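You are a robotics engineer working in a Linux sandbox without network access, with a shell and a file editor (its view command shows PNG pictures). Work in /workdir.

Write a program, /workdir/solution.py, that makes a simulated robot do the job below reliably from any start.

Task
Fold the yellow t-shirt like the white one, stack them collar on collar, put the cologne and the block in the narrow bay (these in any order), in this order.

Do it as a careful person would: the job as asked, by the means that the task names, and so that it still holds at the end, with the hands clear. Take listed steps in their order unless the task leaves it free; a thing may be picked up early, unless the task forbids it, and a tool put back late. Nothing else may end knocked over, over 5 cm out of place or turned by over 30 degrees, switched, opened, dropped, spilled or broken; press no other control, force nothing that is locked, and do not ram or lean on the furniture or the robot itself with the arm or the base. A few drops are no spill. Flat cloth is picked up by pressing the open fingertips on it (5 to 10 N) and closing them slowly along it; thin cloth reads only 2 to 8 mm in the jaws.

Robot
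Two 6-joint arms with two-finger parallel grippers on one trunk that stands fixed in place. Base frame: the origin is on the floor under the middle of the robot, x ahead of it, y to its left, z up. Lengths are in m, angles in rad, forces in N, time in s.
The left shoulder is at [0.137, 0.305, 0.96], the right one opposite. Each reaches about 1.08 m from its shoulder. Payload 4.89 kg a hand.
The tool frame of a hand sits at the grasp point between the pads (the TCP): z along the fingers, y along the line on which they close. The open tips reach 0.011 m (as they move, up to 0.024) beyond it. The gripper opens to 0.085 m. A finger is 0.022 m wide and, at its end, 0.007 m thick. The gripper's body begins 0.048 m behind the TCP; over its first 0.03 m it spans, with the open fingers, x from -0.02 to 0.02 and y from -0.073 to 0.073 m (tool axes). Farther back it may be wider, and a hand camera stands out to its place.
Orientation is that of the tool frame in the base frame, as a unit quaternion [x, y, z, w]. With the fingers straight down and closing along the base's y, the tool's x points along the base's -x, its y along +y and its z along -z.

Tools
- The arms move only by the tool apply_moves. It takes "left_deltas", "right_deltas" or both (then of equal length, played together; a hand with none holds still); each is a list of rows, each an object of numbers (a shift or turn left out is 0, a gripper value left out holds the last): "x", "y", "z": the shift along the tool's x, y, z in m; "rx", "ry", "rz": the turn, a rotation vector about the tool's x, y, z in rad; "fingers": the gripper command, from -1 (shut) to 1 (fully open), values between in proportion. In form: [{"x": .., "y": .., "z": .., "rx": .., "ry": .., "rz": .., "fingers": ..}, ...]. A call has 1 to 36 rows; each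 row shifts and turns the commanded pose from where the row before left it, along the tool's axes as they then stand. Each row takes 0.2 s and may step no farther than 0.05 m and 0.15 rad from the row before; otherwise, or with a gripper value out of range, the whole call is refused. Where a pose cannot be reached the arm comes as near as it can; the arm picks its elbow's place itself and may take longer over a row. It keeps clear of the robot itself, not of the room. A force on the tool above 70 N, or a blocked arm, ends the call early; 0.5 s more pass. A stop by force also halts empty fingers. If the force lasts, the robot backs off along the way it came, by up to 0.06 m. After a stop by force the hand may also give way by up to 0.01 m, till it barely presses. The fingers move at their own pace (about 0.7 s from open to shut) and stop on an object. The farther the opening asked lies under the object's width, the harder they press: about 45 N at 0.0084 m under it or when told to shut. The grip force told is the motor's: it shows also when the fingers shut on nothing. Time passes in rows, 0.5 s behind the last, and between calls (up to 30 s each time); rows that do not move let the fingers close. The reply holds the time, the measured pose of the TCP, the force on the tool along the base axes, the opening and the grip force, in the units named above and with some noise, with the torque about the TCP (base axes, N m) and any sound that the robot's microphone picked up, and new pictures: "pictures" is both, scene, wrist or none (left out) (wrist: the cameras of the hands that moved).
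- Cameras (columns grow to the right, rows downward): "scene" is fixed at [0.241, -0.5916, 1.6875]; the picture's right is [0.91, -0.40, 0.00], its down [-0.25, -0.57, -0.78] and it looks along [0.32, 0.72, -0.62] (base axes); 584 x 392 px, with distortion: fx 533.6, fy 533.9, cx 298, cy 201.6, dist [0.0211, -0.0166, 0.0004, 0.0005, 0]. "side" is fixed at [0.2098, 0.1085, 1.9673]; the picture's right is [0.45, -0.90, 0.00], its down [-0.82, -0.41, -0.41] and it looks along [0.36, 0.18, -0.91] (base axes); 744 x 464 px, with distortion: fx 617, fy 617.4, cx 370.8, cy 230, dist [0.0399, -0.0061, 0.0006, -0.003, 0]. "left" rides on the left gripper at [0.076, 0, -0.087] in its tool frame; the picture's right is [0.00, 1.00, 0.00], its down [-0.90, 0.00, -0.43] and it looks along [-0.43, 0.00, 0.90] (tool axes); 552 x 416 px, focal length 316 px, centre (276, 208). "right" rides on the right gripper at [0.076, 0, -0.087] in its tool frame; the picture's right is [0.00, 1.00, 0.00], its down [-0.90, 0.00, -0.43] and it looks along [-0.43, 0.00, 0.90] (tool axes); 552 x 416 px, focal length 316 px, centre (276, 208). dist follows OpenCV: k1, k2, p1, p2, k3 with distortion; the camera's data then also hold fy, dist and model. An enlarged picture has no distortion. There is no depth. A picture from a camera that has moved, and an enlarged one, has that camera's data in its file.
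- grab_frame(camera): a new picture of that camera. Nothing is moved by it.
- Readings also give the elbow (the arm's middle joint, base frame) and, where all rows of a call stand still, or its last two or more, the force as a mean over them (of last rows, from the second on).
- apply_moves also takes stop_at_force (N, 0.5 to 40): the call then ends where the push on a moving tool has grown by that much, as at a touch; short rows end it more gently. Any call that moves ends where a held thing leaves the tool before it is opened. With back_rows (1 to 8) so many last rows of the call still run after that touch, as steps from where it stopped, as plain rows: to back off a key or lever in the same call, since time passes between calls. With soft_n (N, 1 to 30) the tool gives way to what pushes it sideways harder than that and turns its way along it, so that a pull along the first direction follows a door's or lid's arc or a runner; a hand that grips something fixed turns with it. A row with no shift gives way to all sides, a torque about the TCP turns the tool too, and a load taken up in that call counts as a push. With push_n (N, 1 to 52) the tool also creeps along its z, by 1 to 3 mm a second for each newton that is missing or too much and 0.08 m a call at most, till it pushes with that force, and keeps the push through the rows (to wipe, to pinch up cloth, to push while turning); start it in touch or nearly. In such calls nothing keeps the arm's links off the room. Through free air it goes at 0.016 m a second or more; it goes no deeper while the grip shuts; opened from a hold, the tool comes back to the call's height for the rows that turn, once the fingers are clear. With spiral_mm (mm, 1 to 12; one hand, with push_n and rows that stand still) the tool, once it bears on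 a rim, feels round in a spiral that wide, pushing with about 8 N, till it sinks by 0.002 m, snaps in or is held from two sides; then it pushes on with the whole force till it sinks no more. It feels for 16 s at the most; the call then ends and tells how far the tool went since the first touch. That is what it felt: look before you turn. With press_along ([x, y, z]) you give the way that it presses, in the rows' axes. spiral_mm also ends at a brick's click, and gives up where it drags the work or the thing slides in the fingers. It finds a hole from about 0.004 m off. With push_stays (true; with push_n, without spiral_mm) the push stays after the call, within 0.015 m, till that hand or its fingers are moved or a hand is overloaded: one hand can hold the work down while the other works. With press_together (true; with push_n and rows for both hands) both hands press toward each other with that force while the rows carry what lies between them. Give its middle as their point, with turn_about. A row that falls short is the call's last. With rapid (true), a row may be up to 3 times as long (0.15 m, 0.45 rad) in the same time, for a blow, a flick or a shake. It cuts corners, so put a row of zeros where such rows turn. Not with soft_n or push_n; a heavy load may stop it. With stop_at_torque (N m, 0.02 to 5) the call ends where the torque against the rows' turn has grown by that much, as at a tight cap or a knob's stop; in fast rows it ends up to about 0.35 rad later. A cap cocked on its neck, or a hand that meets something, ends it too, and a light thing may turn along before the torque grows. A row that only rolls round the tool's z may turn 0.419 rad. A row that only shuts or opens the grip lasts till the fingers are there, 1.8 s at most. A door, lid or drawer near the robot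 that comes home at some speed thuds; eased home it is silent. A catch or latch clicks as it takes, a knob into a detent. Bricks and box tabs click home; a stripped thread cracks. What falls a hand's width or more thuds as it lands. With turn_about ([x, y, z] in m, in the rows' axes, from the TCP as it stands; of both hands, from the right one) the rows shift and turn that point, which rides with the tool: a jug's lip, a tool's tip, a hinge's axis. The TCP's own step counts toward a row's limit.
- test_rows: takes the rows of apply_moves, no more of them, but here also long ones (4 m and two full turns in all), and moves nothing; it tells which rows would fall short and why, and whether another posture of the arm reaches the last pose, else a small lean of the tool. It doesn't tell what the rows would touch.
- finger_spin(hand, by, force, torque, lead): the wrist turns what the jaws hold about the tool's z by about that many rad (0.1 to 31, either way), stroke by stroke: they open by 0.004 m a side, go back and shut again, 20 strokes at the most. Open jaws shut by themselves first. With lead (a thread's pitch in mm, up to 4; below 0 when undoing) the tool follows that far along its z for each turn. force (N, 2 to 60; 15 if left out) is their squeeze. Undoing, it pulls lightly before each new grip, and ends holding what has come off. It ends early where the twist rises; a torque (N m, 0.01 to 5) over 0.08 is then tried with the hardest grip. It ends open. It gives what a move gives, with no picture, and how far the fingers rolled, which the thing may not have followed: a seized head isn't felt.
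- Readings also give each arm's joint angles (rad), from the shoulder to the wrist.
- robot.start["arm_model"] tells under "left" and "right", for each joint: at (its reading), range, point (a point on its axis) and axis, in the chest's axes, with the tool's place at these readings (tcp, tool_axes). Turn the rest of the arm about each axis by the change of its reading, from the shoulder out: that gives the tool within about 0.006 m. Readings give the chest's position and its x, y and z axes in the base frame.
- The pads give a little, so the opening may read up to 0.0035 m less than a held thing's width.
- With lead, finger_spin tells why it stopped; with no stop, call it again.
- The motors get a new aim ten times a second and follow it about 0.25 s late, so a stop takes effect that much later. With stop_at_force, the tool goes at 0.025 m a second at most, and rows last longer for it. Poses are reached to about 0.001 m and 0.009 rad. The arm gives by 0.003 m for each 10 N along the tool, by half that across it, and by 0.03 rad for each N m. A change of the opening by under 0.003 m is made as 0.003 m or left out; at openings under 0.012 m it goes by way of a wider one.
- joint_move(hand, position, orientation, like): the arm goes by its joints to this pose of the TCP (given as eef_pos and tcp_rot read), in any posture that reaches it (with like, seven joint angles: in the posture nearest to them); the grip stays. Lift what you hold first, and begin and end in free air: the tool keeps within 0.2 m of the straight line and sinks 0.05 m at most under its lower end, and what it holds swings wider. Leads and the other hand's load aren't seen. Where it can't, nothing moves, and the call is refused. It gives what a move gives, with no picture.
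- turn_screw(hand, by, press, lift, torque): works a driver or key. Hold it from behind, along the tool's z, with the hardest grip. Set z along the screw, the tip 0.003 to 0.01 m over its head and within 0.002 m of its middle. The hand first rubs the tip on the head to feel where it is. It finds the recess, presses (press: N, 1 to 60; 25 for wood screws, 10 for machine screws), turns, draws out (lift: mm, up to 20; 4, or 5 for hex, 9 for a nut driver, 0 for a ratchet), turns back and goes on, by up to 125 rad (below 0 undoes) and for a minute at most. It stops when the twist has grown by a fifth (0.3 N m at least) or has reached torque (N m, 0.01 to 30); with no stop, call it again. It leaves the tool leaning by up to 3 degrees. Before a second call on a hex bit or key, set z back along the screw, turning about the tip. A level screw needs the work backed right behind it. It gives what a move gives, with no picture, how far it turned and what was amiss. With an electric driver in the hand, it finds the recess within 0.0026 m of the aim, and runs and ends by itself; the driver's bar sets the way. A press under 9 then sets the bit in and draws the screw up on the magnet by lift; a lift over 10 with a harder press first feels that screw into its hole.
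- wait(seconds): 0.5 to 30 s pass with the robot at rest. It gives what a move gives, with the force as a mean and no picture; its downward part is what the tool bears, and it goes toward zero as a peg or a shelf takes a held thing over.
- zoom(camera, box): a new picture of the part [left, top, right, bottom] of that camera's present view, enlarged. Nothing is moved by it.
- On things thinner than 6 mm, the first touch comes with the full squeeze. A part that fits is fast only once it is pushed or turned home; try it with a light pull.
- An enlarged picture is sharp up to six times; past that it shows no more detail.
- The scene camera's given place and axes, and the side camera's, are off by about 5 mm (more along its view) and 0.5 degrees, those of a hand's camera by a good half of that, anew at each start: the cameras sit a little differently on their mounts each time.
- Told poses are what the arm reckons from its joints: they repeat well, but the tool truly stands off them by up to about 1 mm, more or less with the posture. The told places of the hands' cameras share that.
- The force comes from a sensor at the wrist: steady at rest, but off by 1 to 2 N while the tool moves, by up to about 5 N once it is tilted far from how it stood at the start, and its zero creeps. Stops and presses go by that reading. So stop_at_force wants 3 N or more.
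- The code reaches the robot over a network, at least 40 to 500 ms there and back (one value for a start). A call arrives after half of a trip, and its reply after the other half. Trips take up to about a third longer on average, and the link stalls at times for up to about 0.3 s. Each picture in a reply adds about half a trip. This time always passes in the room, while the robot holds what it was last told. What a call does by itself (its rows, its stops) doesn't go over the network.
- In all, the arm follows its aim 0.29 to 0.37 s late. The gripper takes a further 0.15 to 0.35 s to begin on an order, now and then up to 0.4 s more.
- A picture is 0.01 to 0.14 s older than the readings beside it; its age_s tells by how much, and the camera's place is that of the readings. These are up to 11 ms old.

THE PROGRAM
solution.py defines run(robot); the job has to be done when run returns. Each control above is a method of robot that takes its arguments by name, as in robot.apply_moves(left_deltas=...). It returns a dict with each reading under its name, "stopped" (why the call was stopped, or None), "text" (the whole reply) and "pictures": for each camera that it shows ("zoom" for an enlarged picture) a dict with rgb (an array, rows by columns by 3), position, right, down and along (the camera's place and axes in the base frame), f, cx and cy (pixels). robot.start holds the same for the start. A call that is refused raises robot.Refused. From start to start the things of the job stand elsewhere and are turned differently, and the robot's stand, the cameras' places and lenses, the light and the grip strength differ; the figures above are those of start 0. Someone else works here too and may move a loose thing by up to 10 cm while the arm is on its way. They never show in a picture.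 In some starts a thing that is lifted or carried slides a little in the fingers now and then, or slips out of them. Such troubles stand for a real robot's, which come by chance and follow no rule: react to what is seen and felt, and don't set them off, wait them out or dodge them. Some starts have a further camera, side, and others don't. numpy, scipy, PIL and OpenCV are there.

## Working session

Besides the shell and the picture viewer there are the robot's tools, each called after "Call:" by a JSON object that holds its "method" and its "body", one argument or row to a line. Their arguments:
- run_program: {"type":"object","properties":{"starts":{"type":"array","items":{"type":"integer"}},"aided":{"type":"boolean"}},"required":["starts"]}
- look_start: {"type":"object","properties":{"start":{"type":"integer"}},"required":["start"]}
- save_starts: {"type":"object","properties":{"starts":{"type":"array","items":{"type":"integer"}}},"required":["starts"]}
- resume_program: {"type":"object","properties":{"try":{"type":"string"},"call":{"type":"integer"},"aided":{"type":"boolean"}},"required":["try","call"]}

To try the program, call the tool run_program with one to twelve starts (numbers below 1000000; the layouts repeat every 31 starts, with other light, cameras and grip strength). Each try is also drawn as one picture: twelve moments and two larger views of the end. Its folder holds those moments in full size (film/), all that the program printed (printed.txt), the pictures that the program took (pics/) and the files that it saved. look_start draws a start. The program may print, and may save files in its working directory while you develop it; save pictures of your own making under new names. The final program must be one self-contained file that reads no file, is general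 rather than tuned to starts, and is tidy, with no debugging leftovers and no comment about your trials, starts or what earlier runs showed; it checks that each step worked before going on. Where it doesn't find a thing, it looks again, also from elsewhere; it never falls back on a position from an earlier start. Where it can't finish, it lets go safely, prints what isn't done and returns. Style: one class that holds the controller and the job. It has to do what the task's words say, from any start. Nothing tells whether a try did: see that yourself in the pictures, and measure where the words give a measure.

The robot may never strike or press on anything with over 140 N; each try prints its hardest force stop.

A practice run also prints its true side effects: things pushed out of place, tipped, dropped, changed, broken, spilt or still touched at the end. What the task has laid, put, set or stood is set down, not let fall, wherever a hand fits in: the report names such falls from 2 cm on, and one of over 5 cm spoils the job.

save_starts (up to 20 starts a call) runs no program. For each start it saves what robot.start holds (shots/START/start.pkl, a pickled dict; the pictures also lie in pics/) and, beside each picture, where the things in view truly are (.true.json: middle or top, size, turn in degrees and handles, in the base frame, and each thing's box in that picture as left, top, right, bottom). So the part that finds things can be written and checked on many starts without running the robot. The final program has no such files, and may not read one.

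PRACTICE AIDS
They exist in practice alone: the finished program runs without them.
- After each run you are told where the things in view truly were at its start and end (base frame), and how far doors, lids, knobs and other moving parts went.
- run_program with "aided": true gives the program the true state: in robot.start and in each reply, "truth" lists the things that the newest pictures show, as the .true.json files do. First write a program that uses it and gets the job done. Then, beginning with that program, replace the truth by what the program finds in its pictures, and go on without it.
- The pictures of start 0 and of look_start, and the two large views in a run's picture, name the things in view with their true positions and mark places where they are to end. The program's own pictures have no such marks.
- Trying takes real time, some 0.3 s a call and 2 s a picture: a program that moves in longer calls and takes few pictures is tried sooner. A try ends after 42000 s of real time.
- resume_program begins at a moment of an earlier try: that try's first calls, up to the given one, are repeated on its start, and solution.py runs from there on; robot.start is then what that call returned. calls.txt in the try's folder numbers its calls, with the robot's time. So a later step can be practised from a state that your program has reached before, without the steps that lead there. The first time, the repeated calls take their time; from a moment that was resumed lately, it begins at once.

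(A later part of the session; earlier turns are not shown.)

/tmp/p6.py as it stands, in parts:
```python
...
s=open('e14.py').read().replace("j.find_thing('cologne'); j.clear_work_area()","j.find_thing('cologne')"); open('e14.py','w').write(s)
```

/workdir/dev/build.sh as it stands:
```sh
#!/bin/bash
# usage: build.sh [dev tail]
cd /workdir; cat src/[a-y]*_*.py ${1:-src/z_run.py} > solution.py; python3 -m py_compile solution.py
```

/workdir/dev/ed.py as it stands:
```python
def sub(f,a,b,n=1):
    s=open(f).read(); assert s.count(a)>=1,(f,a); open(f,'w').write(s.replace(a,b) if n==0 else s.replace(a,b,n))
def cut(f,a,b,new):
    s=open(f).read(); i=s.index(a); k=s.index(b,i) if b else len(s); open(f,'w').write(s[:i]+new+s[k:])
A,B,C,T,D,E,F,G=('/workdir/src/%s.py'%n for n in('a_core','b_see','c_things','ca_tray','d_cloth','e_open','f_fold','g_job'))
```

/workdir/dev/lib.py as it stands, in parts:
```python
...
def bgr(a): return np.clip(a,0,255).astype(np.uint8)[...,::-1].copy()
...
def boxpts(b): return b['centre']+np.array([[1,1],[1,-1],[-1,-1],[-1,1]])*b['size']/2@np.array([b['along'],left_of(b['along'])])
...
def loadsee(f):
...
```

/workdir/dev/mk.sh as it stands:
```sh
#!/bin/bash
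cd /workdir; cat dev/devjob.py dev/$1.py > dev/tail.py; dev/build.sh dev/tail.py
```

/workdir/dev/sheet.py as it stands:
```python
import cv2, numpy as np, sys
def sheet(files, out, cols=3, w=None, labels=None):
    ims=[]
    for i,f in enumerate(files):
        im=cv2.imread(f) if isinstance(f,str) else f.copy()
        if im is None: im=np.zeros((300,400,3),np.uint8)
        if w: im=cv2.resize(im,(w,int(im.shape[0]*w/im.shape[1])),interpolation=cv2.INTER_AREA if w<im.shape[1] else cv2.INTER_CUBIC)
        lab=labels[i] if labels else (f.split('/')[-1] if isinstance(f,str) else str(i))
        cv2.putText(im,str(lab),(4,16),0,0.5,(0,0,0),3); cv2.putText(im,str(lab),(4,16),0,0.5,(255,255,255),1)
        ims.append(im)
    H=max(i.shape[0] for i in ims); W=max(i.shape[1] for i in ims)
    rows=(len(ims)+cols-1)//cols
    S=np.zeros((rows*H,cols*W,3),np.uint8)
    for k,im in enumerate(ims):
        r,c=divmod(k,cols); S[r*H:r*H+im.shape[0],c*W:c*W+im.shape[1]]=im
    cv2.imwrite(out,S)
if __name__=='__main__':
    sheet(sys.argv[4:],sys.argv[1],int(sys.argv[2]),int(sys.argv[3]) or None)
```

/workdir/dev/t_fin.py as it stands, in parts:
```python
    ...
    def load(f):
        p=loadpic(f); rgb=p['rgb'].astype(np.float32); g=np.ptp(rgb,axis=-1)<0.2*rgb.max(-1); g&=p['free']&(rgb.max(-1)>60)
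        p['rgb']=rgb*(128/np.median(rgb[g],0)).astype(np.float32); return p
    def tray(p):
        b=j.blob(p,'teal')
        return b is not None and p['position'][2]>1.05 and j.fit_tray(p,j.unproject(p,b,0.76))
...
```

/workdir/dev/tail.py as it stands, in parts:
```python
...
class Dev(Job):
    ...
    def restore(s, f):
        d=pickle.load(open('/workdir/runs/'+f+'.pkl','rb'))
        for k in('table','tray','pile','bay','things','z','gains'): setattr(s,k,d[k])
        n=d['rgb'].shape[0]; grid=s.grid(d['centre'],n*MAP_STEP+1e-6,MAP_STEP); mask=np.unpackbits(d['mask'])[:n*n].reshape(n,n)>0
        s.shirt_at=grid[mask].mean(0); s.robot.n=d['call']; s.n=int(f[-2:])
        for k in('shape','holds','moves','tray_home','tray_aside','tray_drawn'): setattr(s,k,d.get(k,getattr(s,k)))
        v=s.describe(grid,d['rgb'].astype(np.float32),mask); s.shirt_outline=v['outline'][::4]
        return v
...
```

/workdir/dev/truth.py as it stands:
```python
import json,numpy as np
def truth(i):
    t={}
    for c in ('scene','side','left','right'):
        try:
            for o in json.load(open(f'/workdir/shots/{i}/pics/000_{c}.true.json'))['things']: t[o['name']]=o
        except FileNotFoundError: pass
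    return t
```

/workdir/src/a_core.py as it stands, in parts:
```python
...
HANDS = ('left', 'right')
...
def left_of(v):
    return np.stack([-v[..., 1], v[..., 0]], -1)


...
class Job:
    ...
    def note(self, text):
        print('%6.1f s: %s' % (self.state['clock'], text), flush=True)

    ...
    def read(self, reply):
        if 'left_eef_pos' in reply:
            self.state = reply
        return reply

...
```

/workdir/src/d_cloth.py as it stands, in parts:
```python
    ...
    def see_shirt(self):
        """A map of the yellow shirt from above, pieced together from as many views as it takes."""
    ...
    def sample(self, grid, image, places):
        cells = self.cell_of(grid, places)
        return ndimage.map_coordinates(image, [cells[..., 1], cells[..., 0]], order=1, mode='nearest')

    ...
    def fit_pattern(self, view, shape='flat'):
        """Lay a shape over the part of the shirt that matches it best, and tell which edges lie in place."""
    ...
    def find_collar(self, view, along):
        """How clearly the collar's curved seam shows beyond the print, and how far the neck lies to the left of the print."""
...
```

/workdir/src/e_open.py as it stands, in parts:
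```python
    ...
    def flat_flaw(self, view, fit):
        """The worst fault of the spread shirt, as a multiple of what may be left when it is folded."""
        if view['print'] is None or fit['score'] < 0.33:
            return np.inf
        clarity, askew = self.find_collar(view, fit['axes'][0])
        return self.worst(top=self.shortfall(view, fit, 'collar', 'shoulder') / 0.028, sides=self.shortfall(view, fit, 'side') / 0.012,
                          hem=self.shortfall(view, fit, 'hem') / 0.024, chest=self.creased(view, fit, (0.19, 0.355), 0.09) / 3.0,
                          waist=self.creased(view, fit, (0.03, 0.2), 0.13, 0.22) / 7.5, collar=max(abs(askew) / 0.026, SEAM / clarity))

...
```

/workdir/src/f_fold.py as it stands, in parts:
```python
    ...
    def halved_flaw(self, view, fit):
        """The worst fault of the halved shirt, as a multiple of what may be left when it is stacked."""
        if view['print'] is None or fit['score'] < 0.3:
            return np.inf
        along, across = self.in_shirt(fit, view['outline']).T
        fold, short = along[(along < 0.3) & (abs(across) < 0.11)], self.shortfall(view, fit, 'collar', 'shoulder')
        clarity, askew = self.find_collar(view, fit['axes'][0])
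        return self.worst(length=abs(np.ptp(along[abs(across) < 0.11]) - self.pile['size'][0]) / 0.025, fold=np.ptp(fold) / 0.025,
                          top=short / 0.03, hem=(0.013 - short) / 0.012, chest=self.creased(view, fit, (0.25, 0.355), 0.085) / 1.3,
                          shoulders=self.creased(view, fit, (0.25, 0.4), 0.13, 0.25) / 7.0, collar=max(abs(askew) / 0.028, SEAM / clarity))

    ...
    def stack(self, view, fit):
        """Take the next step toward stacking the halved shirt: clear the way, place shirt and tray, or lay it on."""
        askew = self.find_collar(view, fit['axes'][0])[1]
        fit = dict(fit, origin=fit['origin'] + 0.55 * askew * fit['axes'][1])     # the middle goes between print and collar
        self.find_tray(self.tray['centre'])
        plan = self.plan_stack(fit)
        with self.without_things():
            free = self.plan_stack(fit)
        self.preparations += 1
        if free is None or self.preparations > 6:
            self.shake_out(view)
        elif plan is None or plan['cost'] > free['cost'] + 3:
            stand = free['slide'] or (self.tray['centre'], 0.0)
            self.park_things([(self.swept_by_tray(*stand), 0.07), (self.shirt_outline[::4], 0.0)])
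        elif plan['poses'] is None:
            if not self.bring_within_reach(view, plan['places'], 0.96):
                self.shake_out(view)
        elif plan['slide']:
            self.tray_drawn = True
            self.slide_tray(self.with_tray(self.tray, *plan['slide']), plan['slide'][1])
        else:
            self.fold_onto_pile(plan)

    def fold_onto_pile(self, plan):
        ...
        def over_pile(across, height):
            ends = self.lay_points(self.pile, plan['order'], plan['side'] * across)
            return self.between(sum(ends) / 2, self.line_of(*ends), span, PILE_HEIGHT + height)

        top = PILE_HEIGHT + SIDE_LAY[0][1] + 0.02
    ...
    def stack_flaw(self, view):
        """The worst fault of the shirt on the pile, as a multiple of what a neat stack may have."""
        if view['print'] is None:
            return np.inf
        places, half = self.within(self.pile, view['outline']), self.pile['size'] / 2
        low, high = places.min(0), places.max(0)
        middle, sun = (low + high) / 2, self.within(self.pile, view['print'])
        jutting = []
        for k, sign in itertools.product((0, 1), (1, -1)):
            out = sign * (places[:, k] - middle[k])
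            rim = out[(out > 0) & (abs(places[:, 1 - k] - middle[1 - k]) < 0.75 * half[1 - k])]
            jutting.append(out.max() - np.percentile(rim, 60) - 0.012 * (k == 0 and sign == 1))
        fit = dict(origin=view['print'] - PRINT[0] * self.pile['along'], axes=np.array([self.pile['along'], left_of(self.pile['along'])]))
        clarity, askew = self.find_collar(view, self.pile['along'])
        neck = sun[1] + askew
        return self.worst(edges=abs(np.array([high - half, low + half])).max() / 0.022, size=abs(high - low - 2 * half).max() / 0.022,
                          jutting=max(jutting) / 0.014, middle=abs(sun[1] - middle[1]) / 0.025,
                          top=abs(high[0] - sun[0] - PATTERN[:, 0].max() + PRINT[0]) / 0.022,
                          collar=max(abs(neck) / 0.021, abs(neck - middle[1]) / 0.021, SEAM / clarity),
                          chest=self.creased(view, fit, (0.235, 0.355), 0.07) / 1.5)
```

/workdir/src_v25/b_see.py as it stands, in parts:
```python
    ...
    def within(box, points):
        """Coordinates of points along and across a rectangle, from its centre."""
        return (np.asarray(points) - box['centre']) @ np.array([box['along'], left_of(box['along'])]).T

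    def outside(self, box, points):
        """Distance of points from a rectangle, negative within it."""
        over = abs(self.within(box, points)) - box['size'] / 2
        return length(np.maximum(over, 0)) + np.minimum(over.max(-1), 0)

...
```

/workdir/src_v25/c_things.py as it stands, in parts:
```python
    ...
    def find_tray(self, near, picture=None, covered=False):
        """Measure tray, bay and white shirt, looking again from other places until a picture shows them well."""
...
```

```bash
cd /workdir/dev && python3 - <<'EOF'
from ed import *
sub(F,'''plan['side'] * across)
            return self.between''','''plan['side'] * across)
            ends[HANDS.index(collar)] -= 0.004 * way     # its wider pleat spreads farther when it is let go
            return self.between''')
sub(F,"abs(neck) / 0.021, abs(neck - middle[1]) / 0.021","abs(neck) / 0.022, abs(neck - middle[1]) / 0.022")
EOF
cat > e19.py <<'EOF'
FROM='028_start165/see10'
class R(Dev):
    def fold_onto_pile(s,plan):
        s.note('  order %d side %d'%(plan['order'],plan['side'])); Dev.fold_onto_pile(s,plan)
def run(robot):
    j=R(robot)
    try:
        j.restore(FROM)
        for _ in range(3):
            v=j.see_shirt()
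            if j.shape=='folded':
                j.find_tray(j.tray['centre'],covered=True); j.stack_flaw(v)
                j.note('  neck %s sun %s'%(j.within(j.pile,np.array(j.truth['yellow t-shirt']['neck'][:2])),j.within(j.pile,v['print']))); break
            fit=j.fit_pattern(v,'halved'); j.halved_flaw(v,fit); j.note('  collar %s'%(j.find_collar(v,fit['axes'][0]),)); j.stack(v,fit)
    except Exception: j.note(traceback.format_exc())
EOF
python3 - <<'EOF'
import pickle
for f in('028_start165/see10','028_start139/see17','023_start75/see09','026_start121/see06','028_start169/see41'):
    d=pickle.load(open('/workdir/runs/%s.pkl'%f,'rb')); print(f,d['call'],d['clock'],d['shape'])
EOF
./mk.sh e19
```

```text
028_start165/see10 145 388.6 halved
028_start139/see17 270 761.0 halved
023_start75/see09 141 402.0 halved
026_start121/see06 97 298.1 halved
028_start169/see41 593 1773.1 halved
```

Call:
{"method": "resume_program", "body": {
  "try": "028_start165",
  "call": 145,
  "aided": true
}}

```text
start 165: the program ran to its end; ended at 472 s after 34 calls; force stops 0; side effects: gift tray was pushed out of place; picture: runs/030_start165/film.png
truly, at the start (base frame, m): yellow t-shirt middle [0.81, 0.45, 0.766], its own corners (two of the hem, then the upper outer ends) [[0.828, 0.456, 0.741], [0.765, 0.478, 0.741], [0.725, 0.492, 0.745], [0.908, 0.436, 0.741]], the middle of its top edge [0.736, 0.537, 0.741], 24% lying open; cologne middle [0.864, 0.328, 0.785], turned -13.0 degrees; narrow bay top [0.501, 0.581, 0.744], turned 60.0 degrees; block middle [0.97, 0.199, 0.76], turned 83.0 degrees; toy car middle [0.615, -0.559, 0.831], turned -126.0 degrees; box lid middle [0.459, -0.714, 0.897], turned -135.0 degrees; gift box middle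 [0.459, -0.714, 0.848], turned -135.0 degrees; ball of jute twine middle [0.771, -0.403, 0.837], turned -117.0 degrees; teal gift tray middle [0.571, 0.702, 0.757], turned -30.0 degrees
truly, at the end (base frame, m): yellow t-shirt middle [0.63, 0.487, 0.778], its own corners (two of the hem, then the upper outer ends) [[0.617, 0.602, 0.766], [0.652, 0.553, 0.771], [0.609, 0.559, 0.772], [0.623, 0.472, 0.766]], the middle of its top edge [0.675, 0.59, 0.773], 28% lying open; cologne middle [0.622, 1.022, 0.785], turned -53.0 degrees; narrow bay top [0.557, 0.339, 0.744], turned 60.0 degrees; block middle [0.284, 0.727, 0.76], turned 160.0 degrees; folded white t-shirt middle [0.646, 0.493, 0.754], turned -30.0 degrees; toy car middle [0.615, -0.559, 0.831], turned -126.0 degrees; teal gift tray middle [0.627, 0.461, 0.757], turned -30.0 degrees; box lid middle [0.459, -0.714, 0.897], turned -135.0 degrees; gift box middle [0.459, -0.714, 0.848], turned -135.0 degrees; ball of jute twine middle [0.771, -0.403, 0.837], turned -117.0 degrees
```

```bash
cd /workdir; cat runs/030_start165/log.txt; sed -i "s|^FROM=.*|FROM='023_start75/see09'|" dev/e19.py; dev/mk.sh e19
```

```text
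  389|   0 TEXT 2.19 times; it has an f, cx and cy of its own
  391|   2   see11 area 0.0667 (0.47, 0.779) call 148
  391|   3   fit halved 0.41 P
  391|   3   halved: length 0.38 fold 0.20 top 0.92 hem -1.20 chest 0.00 shoulders 0.13 collar 1.29
  391|   3   collar (np.float32(0.050858796), np.float64(0.036))
  394|   6   order 1 side -1
  394|   6 folding the sides under and laying the shirt on the white one
  411| 170   pinch l z6 t0.0 w7 F4 r z7 t0.4 w5 F5
  469| 586   see12 area 0.0403 (0.28, 0.801) call 177
  471| 588   folded: edges 0.80 size 0.43 jutting 0.43 middle 1.17 top 0.23 collar 1.05 chest 0.00
  471| 588   neck [0.104 0.017] sun [-0.036 -0.016]
```

```bash
cd /workdir/dev && cat > t_cv.py <<'EOF'
from lib import *
exec(open('t_coll5.py').read().split("if __name__")[0].split('import re,os')[1])
ims=[]
for a in sys.argv[3:]:
    j,v,d=loadsee('/workdir/runs/%s.pkl'%a); al=j.pile['along'] if d['shape']=='folded' else j.fit_pattern(v,d['shape'])['axes'][0]
    sc,b=find_collar(j,v,al); ax=np.array([al,left_of(al)]); n=int(sys.argv[1]); k=0.36/n
    A,B=np.meshgrid(np.arange(n)*k-0.18,0.2-np.arange(int(n*0.85))*k); P=v['print']+np.stack([B,-A],-1)@ax
    im=bgr(np.stack([j.sample(v['grid'],v['rgb'][...,c],P) for c in range(3)],-1)*1.2)
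    def px(p): q=(p-v['print'])@ax.T; return np.stack([(0.18-q[...,1])/k,(0.2-q[...,0])/k],-1).round().astype(np.int32)
    t=np.linspace(-1.3,1.3,33); r,c=1-np.cos(t),np.sin(t)
    for p in px(v['print']+np.stack([b[0]+b[2]*r+b[5]*c,b[1]+b[3]*c+b[4]*r],-1)@ax)[::2]: cv2.circle(im,tuple(map(int,p)),1,(0,0,255),-1)
    if d['truth']: cv2.circle(im,tuple(map(int,px(np.array(d['truth']['neck'][:2])))),4,(255,0,0),1)
    if d['shape']=='folded': cv2.polylines(im,[px(boxpts(j.pile))],True,(255,0,0),1)
    print(a,round(sc,3),np.round(1000*b)); ims.append(im)
sheet(ims,'/workdir/view/a.png',int(sys.argv[2]),labels=sys.argv[3:])
EOF
python3 t_cv.py 600 2 028_start165/see10 028_start165/see11 030_start165/see11 030_start165/see12
```

```text
028_start165/see10 0.05 [72. 10. 44. 55. 16. -5.]
028_start165/see11 0.052 [71. 12. 46. 57. 16. -7.]
030_start165/see11 0.051 [ 74.  -0.  48.  53.  30. -14.]
030_start165/see12 0.053 [77. 17. 50. 58. 18. -5.]
```

View /workdir/view/a.png

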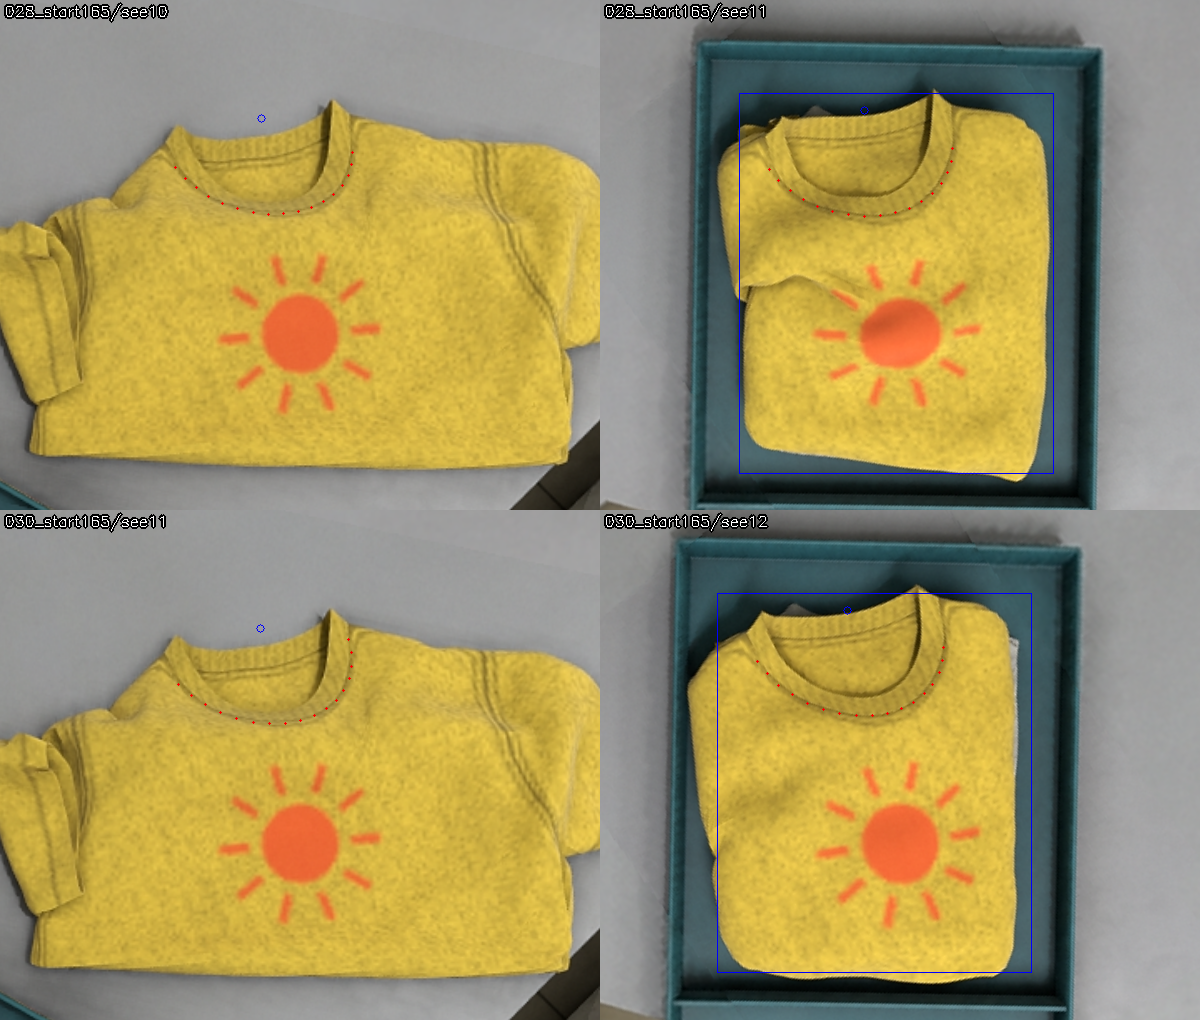

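```bash
cd /workdir/dev && cat > t_coll9.py <<'EOF'
from lib import *
res=sum((pickle.load(open(f,'rb')) for f in glob.glob('collars_*.pkl')),[])
B=np.array([r[3] for r in res]); N=np.array([r[4] for r in res]); S=np.array([r[2] for r in res]); g=S>0.04
for w in (0.5,0.73,0.85,1.0,1.2):
    x=B[:,1]+w*B[:,4]; k=(x[g]@N[g,1])/(x[g]@x[g]); e=1000*(N[g,1]-k*x[g]); print(w,'k %.2f sd %.1f'%(k,e.std()),np.percentile(abs(e),[50,90,98]).round(1),'slope est on truth %.2f'%((x[g]@N[g,1])/(N[g,1]@N[g,1])))
# repeatability between two views of the same lying shirt
P=np.array([(a[3],b[3]) for a,b in zip(res,res[1:]) if a[1]==b[1]=='halved' and a[0][:-2]==b[0][:-2] and int(b[0][-2:])==int(a[0][-2:])+1])
for w in (0.73,1.0,1.2): print(w,len(P),1000*np.std((P[:,0,1]+w*P[:,0,4])-(P[:,1,1]+w*P[:,1,4])))
EOF
python3 t_coll9.py
```

```text
0.5 k 1.18 sd 7.9 [ 5.6 14.  18.2] slope est on truth 0.56
0.73 k 1.16 sd 6.8 [ 4.4 11.4 17.1] slope est on truth 0.66
0.85 k 1.12 sd 6.4 [ 4.2 10.3 17.3] slope est on truth 0.71
1.0 k 1.06 sd 6.1 [ 3.9  9.1 16.8] slope est on truth 0.77
1.2 k 0.97 sd 5.9 [ 3.9  8.7 16.6] slope est on truth 0.85
0.73 75 3.7952962326191777
1.0 75 2.9549506482060446
1.2 75 2.6630054867052406
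```

```bash
cd /workdir/dev && python3 - <<'EOF'
from ed import *
sub(F,"middle=abs(sun[1] - middle[1]) / 0.025","middle=abs(sun[1] - middle[1]) / 0.028")
EOF
./mk.sh e19; grep -n "^FROM" ../solution.py
```

```text
2230:FROM='023_start75/see09'
```

Call:
{"method": "resume_program", "body": {
  "try": "023_start75",
  "call": 141,
  "aided": true
}}

```text
start 75: the program ran to its end; ended at 493 s after 34 calls; force stops 0; side effects: gift tray was pushed out of place; picture: runs/031_start75/film.png
truly, at the start (base frame, m): yellow t-shirt middle [0.855, 0.421, 0.766], its own corners (two of the hem, then the upper outer ends) [[0.868, 0.435, 0.741], [0.802, 0.424, 0.741], [0.76, 0.417, 0.745], [0.947, 0.455, 0.741]], the middle of its top edge [0.748, 0.462, 0.741], 24% lying open; cologne middle [0.963, 0.342, 0.785], turned -113.0 degrees; narrow bay top [0.444, 0.519, 0.744], turned 42.0 degrees; block middle [0.998, 0.259, 0.76], turned -63.0 degrees; teal gift tray middle [0.547, 0.613, 0.757], turned -48.0 degrees; folded white t-shirt middle [0.575, 0.639, 0.754], turned -48.0 degrees
truly, at the end (base frame, m): yellow t-shirt middle [0.535, 0.504, 0.78], its own corners (two of the hem, then the upper outer ends) [[0.514, 0.401, 0.766], [0.494, 0.426, 0.766], [0.54, 0.464, 0.783], [0.511, 0.505, 0.768]], the middle of its top edge [0.499, 0.398, 0.781], 25% lying open; cologne middle [0.762, 0.845, 0.785], turned -42.0 degrees; narrow bay top [0.618, 0.665, 0.744], turned -122.0 degrees; block middle [0.883, 0.784, 0.76], turned 32.0 degrees; folded white t-shirt middle [0.529, 0.5, 0.754], turned 153.0 degrees; teal gift tray middle [0.543, 0.547, 0.757], turned 148.0 degrees; toy car middle [0.65, -0.594, 0.831], turned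 -126.0 degrees; box lid middle [0.495, -0.75, 0.897], turned -135.0 degrees; gift box middle [0.495, -0.75, 0.848], turned -135.0 degrees; ball of jute twine middle [0.806, -0.439, 0.837], turned -117.0 degrees
```

```bash
cd /workdir; cat runs/031_start75/log.txt; cd dev; python3 t_cv.py 500 3 023_start75/see10 031_start75/see10 031_start75/see11
```

```text
  403|   0 TEXT 1.56 times; it has an f, cx and cy of its own
  405|   3   see10 area 0.0733 (0.52, 0.772) call 144
  405|   3   fit halved 0.55 P
  405|   3   halved: length 0.07 fold 0.28 top 0.41 hem 0.07 chest 0.00 shoulders 0.01 collar 0.86
  405|   3   collar (np.float32(0.055344217), np.float64(0.024199999999999996))
  409|   8   order -1 side -1
  409|   8 folding the sides under and laying the shirt on the white one
  428| 173   pinch l z4 t0.0 w3 F5 r z7 t0.3 w6 F6
  490| 759   see11 area 0.0364 (0.25, 0.805) call 173
  493| 762   folded: edges 0.26 size 0.26 jutting 0.21 middle 0.24 top 0.20 collar 0.98 chest 0.21
  493| 762   neck [0.102 0.018] sun [-0.038 -0.004]
023_start75/see10 0.054 [75.  5. 54. 56. 12. -8.]
031_start75/see10 0.055 [74. 10. 68. 57. 10.  3.]
031_start75/see11 0.056 [ 78.  -1.  64.  57.  22. -12.]
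```

View /workdir/view/a.png

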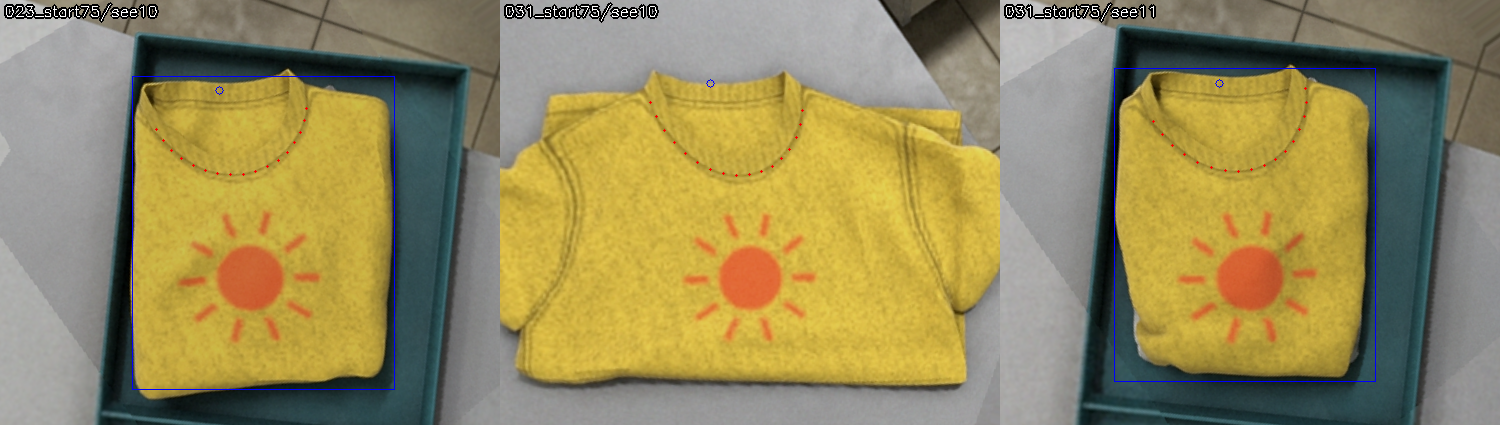

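```bash
cd /workdir/dev && python3 - <<'EOF'
from ed import *
sub(E,"abs(askew) / 0.026","abs(askew) / 0.023")
sub(F,"abs(askew) / 0.028","abs(askew) / 0.024")
sub(F,"origin'] + 0.55 * askew","origin'] + 0.5 * askew")
sub(F,'''        neck = sun[1] + askew
''','''        neck, inset = sun[1] + askew, -self.outside(self.pile, view['outline'][places[:, 0] < 0.07]).min()
''')
sub(F,"jutting=max(jutting) / 0.014, middle","inset=inset / 0.024, jutting=max(jutting) / 0.014, middle")
EOF
cat > t_ins.py <<'EOF'
from lib import *
rows=[r[:2] for r in pickle.load(open('stacks2.pkl','rb')) if r[0]>'026']+[('030_start165','see12'),('031_start75','see11')]
X=[]
for R,see in rows:
    j,v,d=loadsee('/workdir/runs/%s/%s.pkl'%(R,see)); j.worst=lambda **f:f; f=j.stack_flaw(v); X.append(f['inset'])
    if f['inset']>0.75 or R>'030': print(R,see,' '.join('%s %.2f'%kv for kv in f.items()))
print(np.percentile(X,[10,50,90]),len(X))
EOF
python3 t_ins.py; sed -n '/def stack_flaw/,$p' ../src/f_fold.py
```

```text
026_start110 see09 edges 0.43 size 0.23 inset 1.10 jutting 0.55 middle 0.22 top 0.49 collar 0.80 chest 0.00
026_start114 see08 edges 0.40 size 0.38 inset 0.81 jutting 0.46 middle 0.08 top 0.12 collar 0.72 chest 0.00
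026_start119 see09 edges 0.48 size 0.66 inset 0.80 jutting 0.41 middle 0.27 top 0.17 collar 1.01 chest 0.00
026_start123 see16 edges 0.56 size 0.69 inset 0.80 jutting 0.45 middle 0.07 top 0.35 collar 1.05 chest 0.00
027_start129 see21 edges 0.47 size 0.46 inset 0.77 jutting 0.16 middle 0.26 top 0.09 collar 0.68 chest 0.00
027_start131 see20 edges 1.14 size 1.53 inset 1.12 jutting 0.51 middle 0.71 top 0.51 collar 2.47 chest 0.61
027_start133 see08 edges 0.62 size 0.93 inset 0.79 jutting 0.42 middle 0.42 top 0.06 collar 1.13 chest 0.29
027_start133 see15 edges 0.52 size 0.37 inset 0.82 jutting 0.33 middle 0.32 top 0.24 collar 0.66 chest 0.00
027_start135 see19 edges 0.86 size 0.89 inset 1.11 jutting 0.38 middle 0.40 top 0.10 collar 0.87 chest 0.00
027_start139 see14 edges 0.95 size 0.98 inset 1.46 jutting 0.84 middle 0.40 top 0.16 collar 0.69 chest 5.57
027_start141 see15 edges 0.59 size 0.74 inset 0.87 jutting 0.39 middle 0.15 top 0.21 collar 2.20 chest 0.00
027_start143 see10 edges 0.78 size 1.16 inset 1.04 jutting 0.28 middle 0.50 top 0.13 collar 0.68 chest 0.00
027_start143 see21 edges 1.00 size 1.02 inset 0.80 jutting 0.07 middle 0.07 top 0.01 collar 0.85 chest 0.00
027_start146 see08 edges 0.55 size 0.70 inset 0.95 jutting 0.58 middle 0.02 top 0.37 collar 0.76 chest 2.12
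028_start131 see07 edges 0.31 size 0.35 inset 0.76 jutting 0.44 middle 0.01 top 0.02 collar 0.73 chest 2.14
028_start139 see07 edges 0.62 size 0.75 inset 0.82 jutting 0.75 middle 0.62 top 0.18 collar 1.01 chest 0.00
028_start139 see18 edges 0.41 size 0.17 inset 1.03 jutting 0.29 middle 0.18 top 0.18 collar 1.30 chest 0.00
028_start158 see07 edges 0.55 size 0.53 inset 1.25 jutting 0.44 middle 0.19 top 0.52 collar 0.86 chest 2.33
028_start159 see06 edges 0.46 size 0.67 inset 0.77 jutting 0.39 middle 0.06 top 0.17 collar 0.67 chest 0.00
028_start159 see13 edges 0.41 size 0.34 inset 0.76 jutting 0.21 middle 0.16 top 0.63 collar 0.70 chest 0.00
028_start163 see07 edges 0.34 size 0.56 inset 0.85 jutting 0.34 middle 0.13 top 0.19 collar 0.67 chest 0.00
028_start169 see42 edges 0.38 size 0.39 inset 1.05 jutting 0.17 middle 0.09 top 0.09 collar 1.06 chest 0.00
028_start171 see08 edges 0.63 size 0.33 inset 0.90 jutting 0.26 middle 0.15 top 0.09 collar 0.78 chest 0.00
028_start171 see23 edges 0.68 size 0.31 inset 0.85 jutting 0.17 middle 0.03 top 0.13 collar 0.72 chest 0.00
030_start165 see12 edges 0.79 size 0.44 inset 0.56 jutting 0.43 middle 1.04 top 0.22 collar 1.05 chest 0.00
031_start75 see11 edges 0.26 size 0.26 inset 0.88 jutting 0.20 middle 0.24 top 0.20 collar 0.98 chest 0.21
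[0.485 0.703 1.045] 56
    def stack_flaw(self, view):
        """The worst fault of the shirt on the pile, as a multiple of what a neat stack may have."""
        if view['print'] is None:
            return np.inf
        places, half = self.within(self.pile, view['outline']), self.pile['size'] / 2
        low, high = places.min(0), places.max(0)
        middle, sun = (low + high) / 2, self.within(self.pile, view['print'])
        jutting = []
        for k, sign in itertools.product((0, 1), (1, -1)):
            out = sign * (places[:, k] - middle[k])
            rim = out[(out > 0) & (abs(places[:, 1 - k] - middle[1 - k]) < 0.75 * half[1 - k])]
            jutting.append(out.max() - np.percentile(rim, 60) - 0.012 * (k == 0 and sign == 1))
        fit = dict(origin=view['print'] - PRINT[0] * self.pile['along'], axes=np.array([self.pile['along'], left_of(self.pile['along'])]))
        clarity, askew = self.find_collar(view, self.pile['along'])
        neck, inset = sun[1] + askew, -self.outside(self.pile, view['outline'][places[:, 0] < 0.07]).min()
        return self.worst(edges=abs(np.array([high - half, low + half])).max() / 0.022, size=abs(high - low - 2 * half).max() / 0.022,
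                          inset=inset / 0.024, jutting=max(jutting) / 0.014, middle=abs(sun[1] - middle[1]) / 0.028,
                          top=abs(high[0] - sun[0] - PATTERN[:, 0].max() + PRINT[0]) / 0.022,
                          collar=max(abs(neck) / 0.022, abs(neck - middle[1]) / 0.022, SEAM / clarity),
                          chest=self.creased(view, fit, (0.235, 0.355), 0.07) / 1.5)
```

```bash
cd /workdir/dev && python3 - <<'EOF'
from ed import *
sub(F,"places[:, 0] < 0.07]","places[:, 0] < 0.05]")
sub(F,"inset / 0.024","inset / 0.025")
EOF
python3 t_ins.py | cut -c1-70; python3 t_cv.py 400 4 026_start110/see09 027_start135/see19 028_start139/see18 028_start169/see42 >/dev/null
```

```text
026_start110 see09 edges 0.43 size 0.23 inset 1.05 jutting 0.55 middle
026_start114 see08 edges 0.40 size 0.38 inset 0.78 jutting 0.46 middle
026_start119 see09 edges 0.48 size 0.66 inset 0.77 jutting 0.41 middle
026_start123 see16 edges 0.56 size 0.69 inset 0.76 jutting 0.45 middle
027_start133 see08 edges 0.62 size 0.93 inset 0.76 jutting 0.42 middle
027_start133 see15 edges 0.52 size 0.37 inset 0.79 jutting 0.33 middle
027_start135 see19 edges 0.86 size 0.89 inset 1.07 jutting 0.38 middle
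027_start139 see14 edges 0.95 size 0.98 inset 1.40 jutting 0.84 middle
027_start141 see15 edges 0.59 size 0.74 inset 0.84 jutting 0.39 middle
027_start143 see10 edges 0.78 size 1.16 inset 1.00 jutting 0.28 middle
027_start143 see21 edges 1.00 size 1.02 inset 0.77 jutting 0.07 middle
027_start146 see08 edges 0.55 size 0.70 inset 0.91 jutting 0.58 middle
028_start139 see07 edges 0.62 size 0.75 inset 0.78 jutting 0.75 middle
028_start139 see18 edges 0.41 size 0.17 inset 0.99 jutting 0.29 middle
028_start158 see07 edges 0.55 size 0.53 inset 1.20 jutting 0.44 middle
028_start163 see07 edges 0.34 size 0.56 inset 0.82 jutting 0.34 middle
028_start169 see42 edges 0.38 size 0.39 inset 1.01 jutting 0.17 middle
028_start171 see08 edges 0.63 size 0.33 inset 0.87 jutting 0.26 middle
028_start171 see23 edges 0.68 size 0.31 inset 0.82 jutting 0.17 middle
030_start165 see12 edges 0.79 size 0.44 inset 0.51 jutting 0.43 middle
031_start75 see11 edges 0.26 size 0.26 inset 0.85 jutting 0.20 middle 
[0.445 0.667 0.996] 56
```

View /workdir/view/a.png

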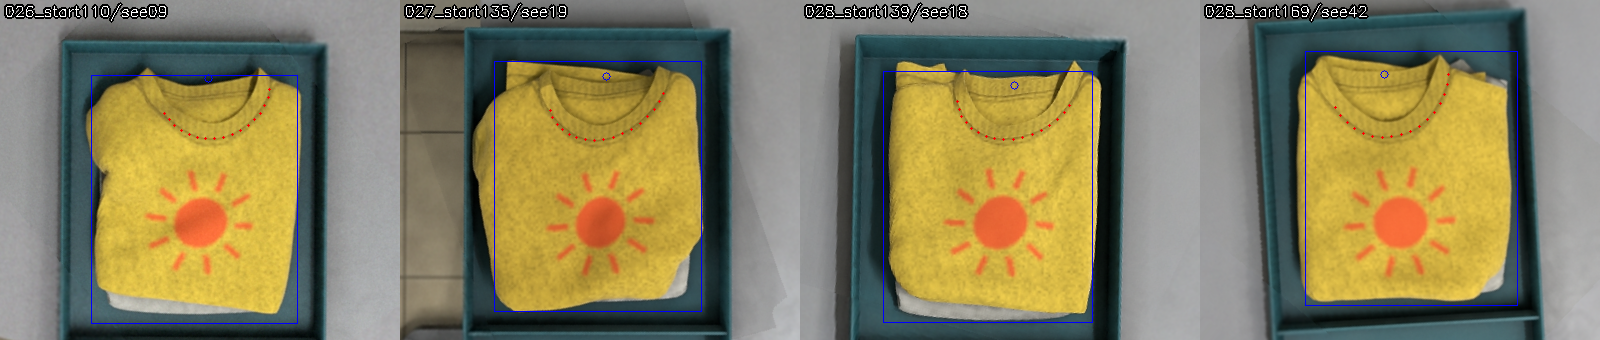

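```bash
cd /workdir && sed -i 's|inset=inset / 0.025|inset=inset / 0.027|' src/f_fold.py && cp -r src src_v26 && dev/build.sh && cp solution.py final_v3.py && diff final_v2.py final_v3.py; tail -4 solution.py; md5sum solution.py
```

```text
24c24
< MOST_MOVES = 50                  # so many times the shirt is handled before the job is given up
---
> MOST_MOVES = 75                  # so many times the shirt is handled before the job is given up
27a28
> SEAM = 0.036                     # the same for the collar's seam, as a mean over its length
1455a1457,1479
>     def find_collar(self, view, along):
>         """How clearly the collar's curved seam shows beyond the print, and how far the neck lies to the left of the print."""
>         axes, angles = np.array([along, left_of(along)]), np.linspace(-1.3, 1.3, 33)
>         rise, across = 1 - np.cos(angles), np.sin(angles)
>         lines = np.minimum(view['shade'], 0.12)
>         lines -= cv2.GaussianBlur(lines, (0, 0), 4)
> 
>         def clarity(arcs, image):
>             start, side, depth, width, shear, tilt = np.moveaxis(arcs[..., None], -2, 0)
>             seam = np.stack([start + depth * rise + tilt * across, side + width * across + shear * rise], -1)
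>             return self.sample(view['grid'], image, view['print'] + seam @ axes).mean(-1)
> 
>         arcs = np.array(list(itertools.product(np.arange(0.056, 0.088, 0.003), np.linspace(-0.033, 0.033, 23), (0.05, 0.064),
>                                                (0.05, 0.057), np.linspace(-0.032, 0.032, 9), (-0.008, 0.0, 0.008))))
>         arcs = arcs[np.argsort(-clarity(arcs, cv2.GaussianBlur(lines, (0, 0), 1.2)))[:8]]
>         steps = np.array(list(itertools.product((-1, 0, 1), repeat=6))) * [1, 1, 2, 1, 2, 1.5]
>         for size in (0.002, 0.002, 0.001, 0.001):
>             trials = arcs[:, None] + size * steps
>             arcs = trials[np.arange(len(arcs)), clarity(trials, lines).argmax(1)]
>         scores = clarity(arcs, lines)
>         _, side, _, _, shear, _ = arcs[scores.argmax()]
>         return max(scores.max(), 1e-3), side + 1.2 * shear
> 
1864a1889
>         clarity, askew = self.find_collar(view, fit['axes'][0])
1867c1892
<                           waist=self.creased(view, fit, (0.03, 0.2), 0.13, 0.22) / 7.5)
---
>                           waist=self.creased(view, fit, (0.03, 0.2), 0.13, 0.22) / 7.5, collar=max(abs(askew) / 0.023, SEAM / clarity))
1886c1911,1912
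<         places = [(HALFWAY, min(across.max(), 0.155) - 0.016), (HALFWAY, max(across.min(), -0.155) + 0.016)]
---
>         line = HALFWAY - 0.002     # so that the hem stays hidden under the shoulders
>         places = [(line, min(across.max(), 0.155) - 0.016), (line, max(across.min(), -0.155) + 0.016)]
1894a1921
>         clarity, askew = self.find_collar(view, fit['axes'][0])
1897c1924
<                           shoulders=self.creased(view, fit, (0.25, 0.4), 0.13, 0.25) / 7.0)
---
>                           shoulders=self.creased(view, fit, (0.25, 0.4), 0.13, 0.25) / 7.0, collar=max(abs(askew) / 0.024, SEAM / clarity))
1968a1996,1997
>         askew = self.find_collar(view, fit['axes'][0])[1]
>         fit = dict(fit, origin=fit['origin'] + 0.5 * askew * fit['axes'][1])     # the middle goes between print and collar
2004a2034
>             ends[HANDS.index(collar)] -= 0.004 * way     # its wider pleat spreads farther when it is let go
2041a2072,2073
>         clarity, askew = self.find_collar(view, self.pile['along'])
>         neck, inset = sun[1] + askew, -self.outside(self.pile, view['outline'][places[:, 0] < 0.05]).min()
2043,2044c2075,2077
<                           jutting=max(jutting) / 0.014, middle=abs(sun[1] - middle[1]) / 0.022,
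<                           collar=abs(high[0] - sun[0] - PATTERN[:, 0].max() + PRINT[0]) / 0.022,
---
>                           inset=inset / 0.027, jutting=max(jutting) / 0.014, middle=abs(sun[1] - middle[1]) / 0.028,
>                           top=abs(high[0] - sun[0] - PATTERN[:, 0].max() + PRINT[0]) / 0.022,
>                           collar=max(abs(neck) / 0.022, abs(neck - middle[1]) / 0.022, SEAM / clarity),
2058c2091
<             if self.halved_flaw(view, fit) <= 1 + 0.5 * self.moves / MOST_MOVES:
---
>             if self.halved_flaw(view, fit) <= 1 + 0.01 * self.moves:
2081,2082c2114,2116
<                     if flaw <= 1 or self.moves > MOST_MOVES - (10 if flaw > 1.3 else 24):
<                         return flaw <= 1.12
---
>                     neat = flaw <= (1.1 if self.moves > MOST_MOVES / 2 else 1)
>                     if neat or self.moves > MOST_MOVES - 10:
>                         return neat


def run(robot):
    Job(robot).run()
3db864c14f045bc48c8978e8efa17ba7  solution.py
```

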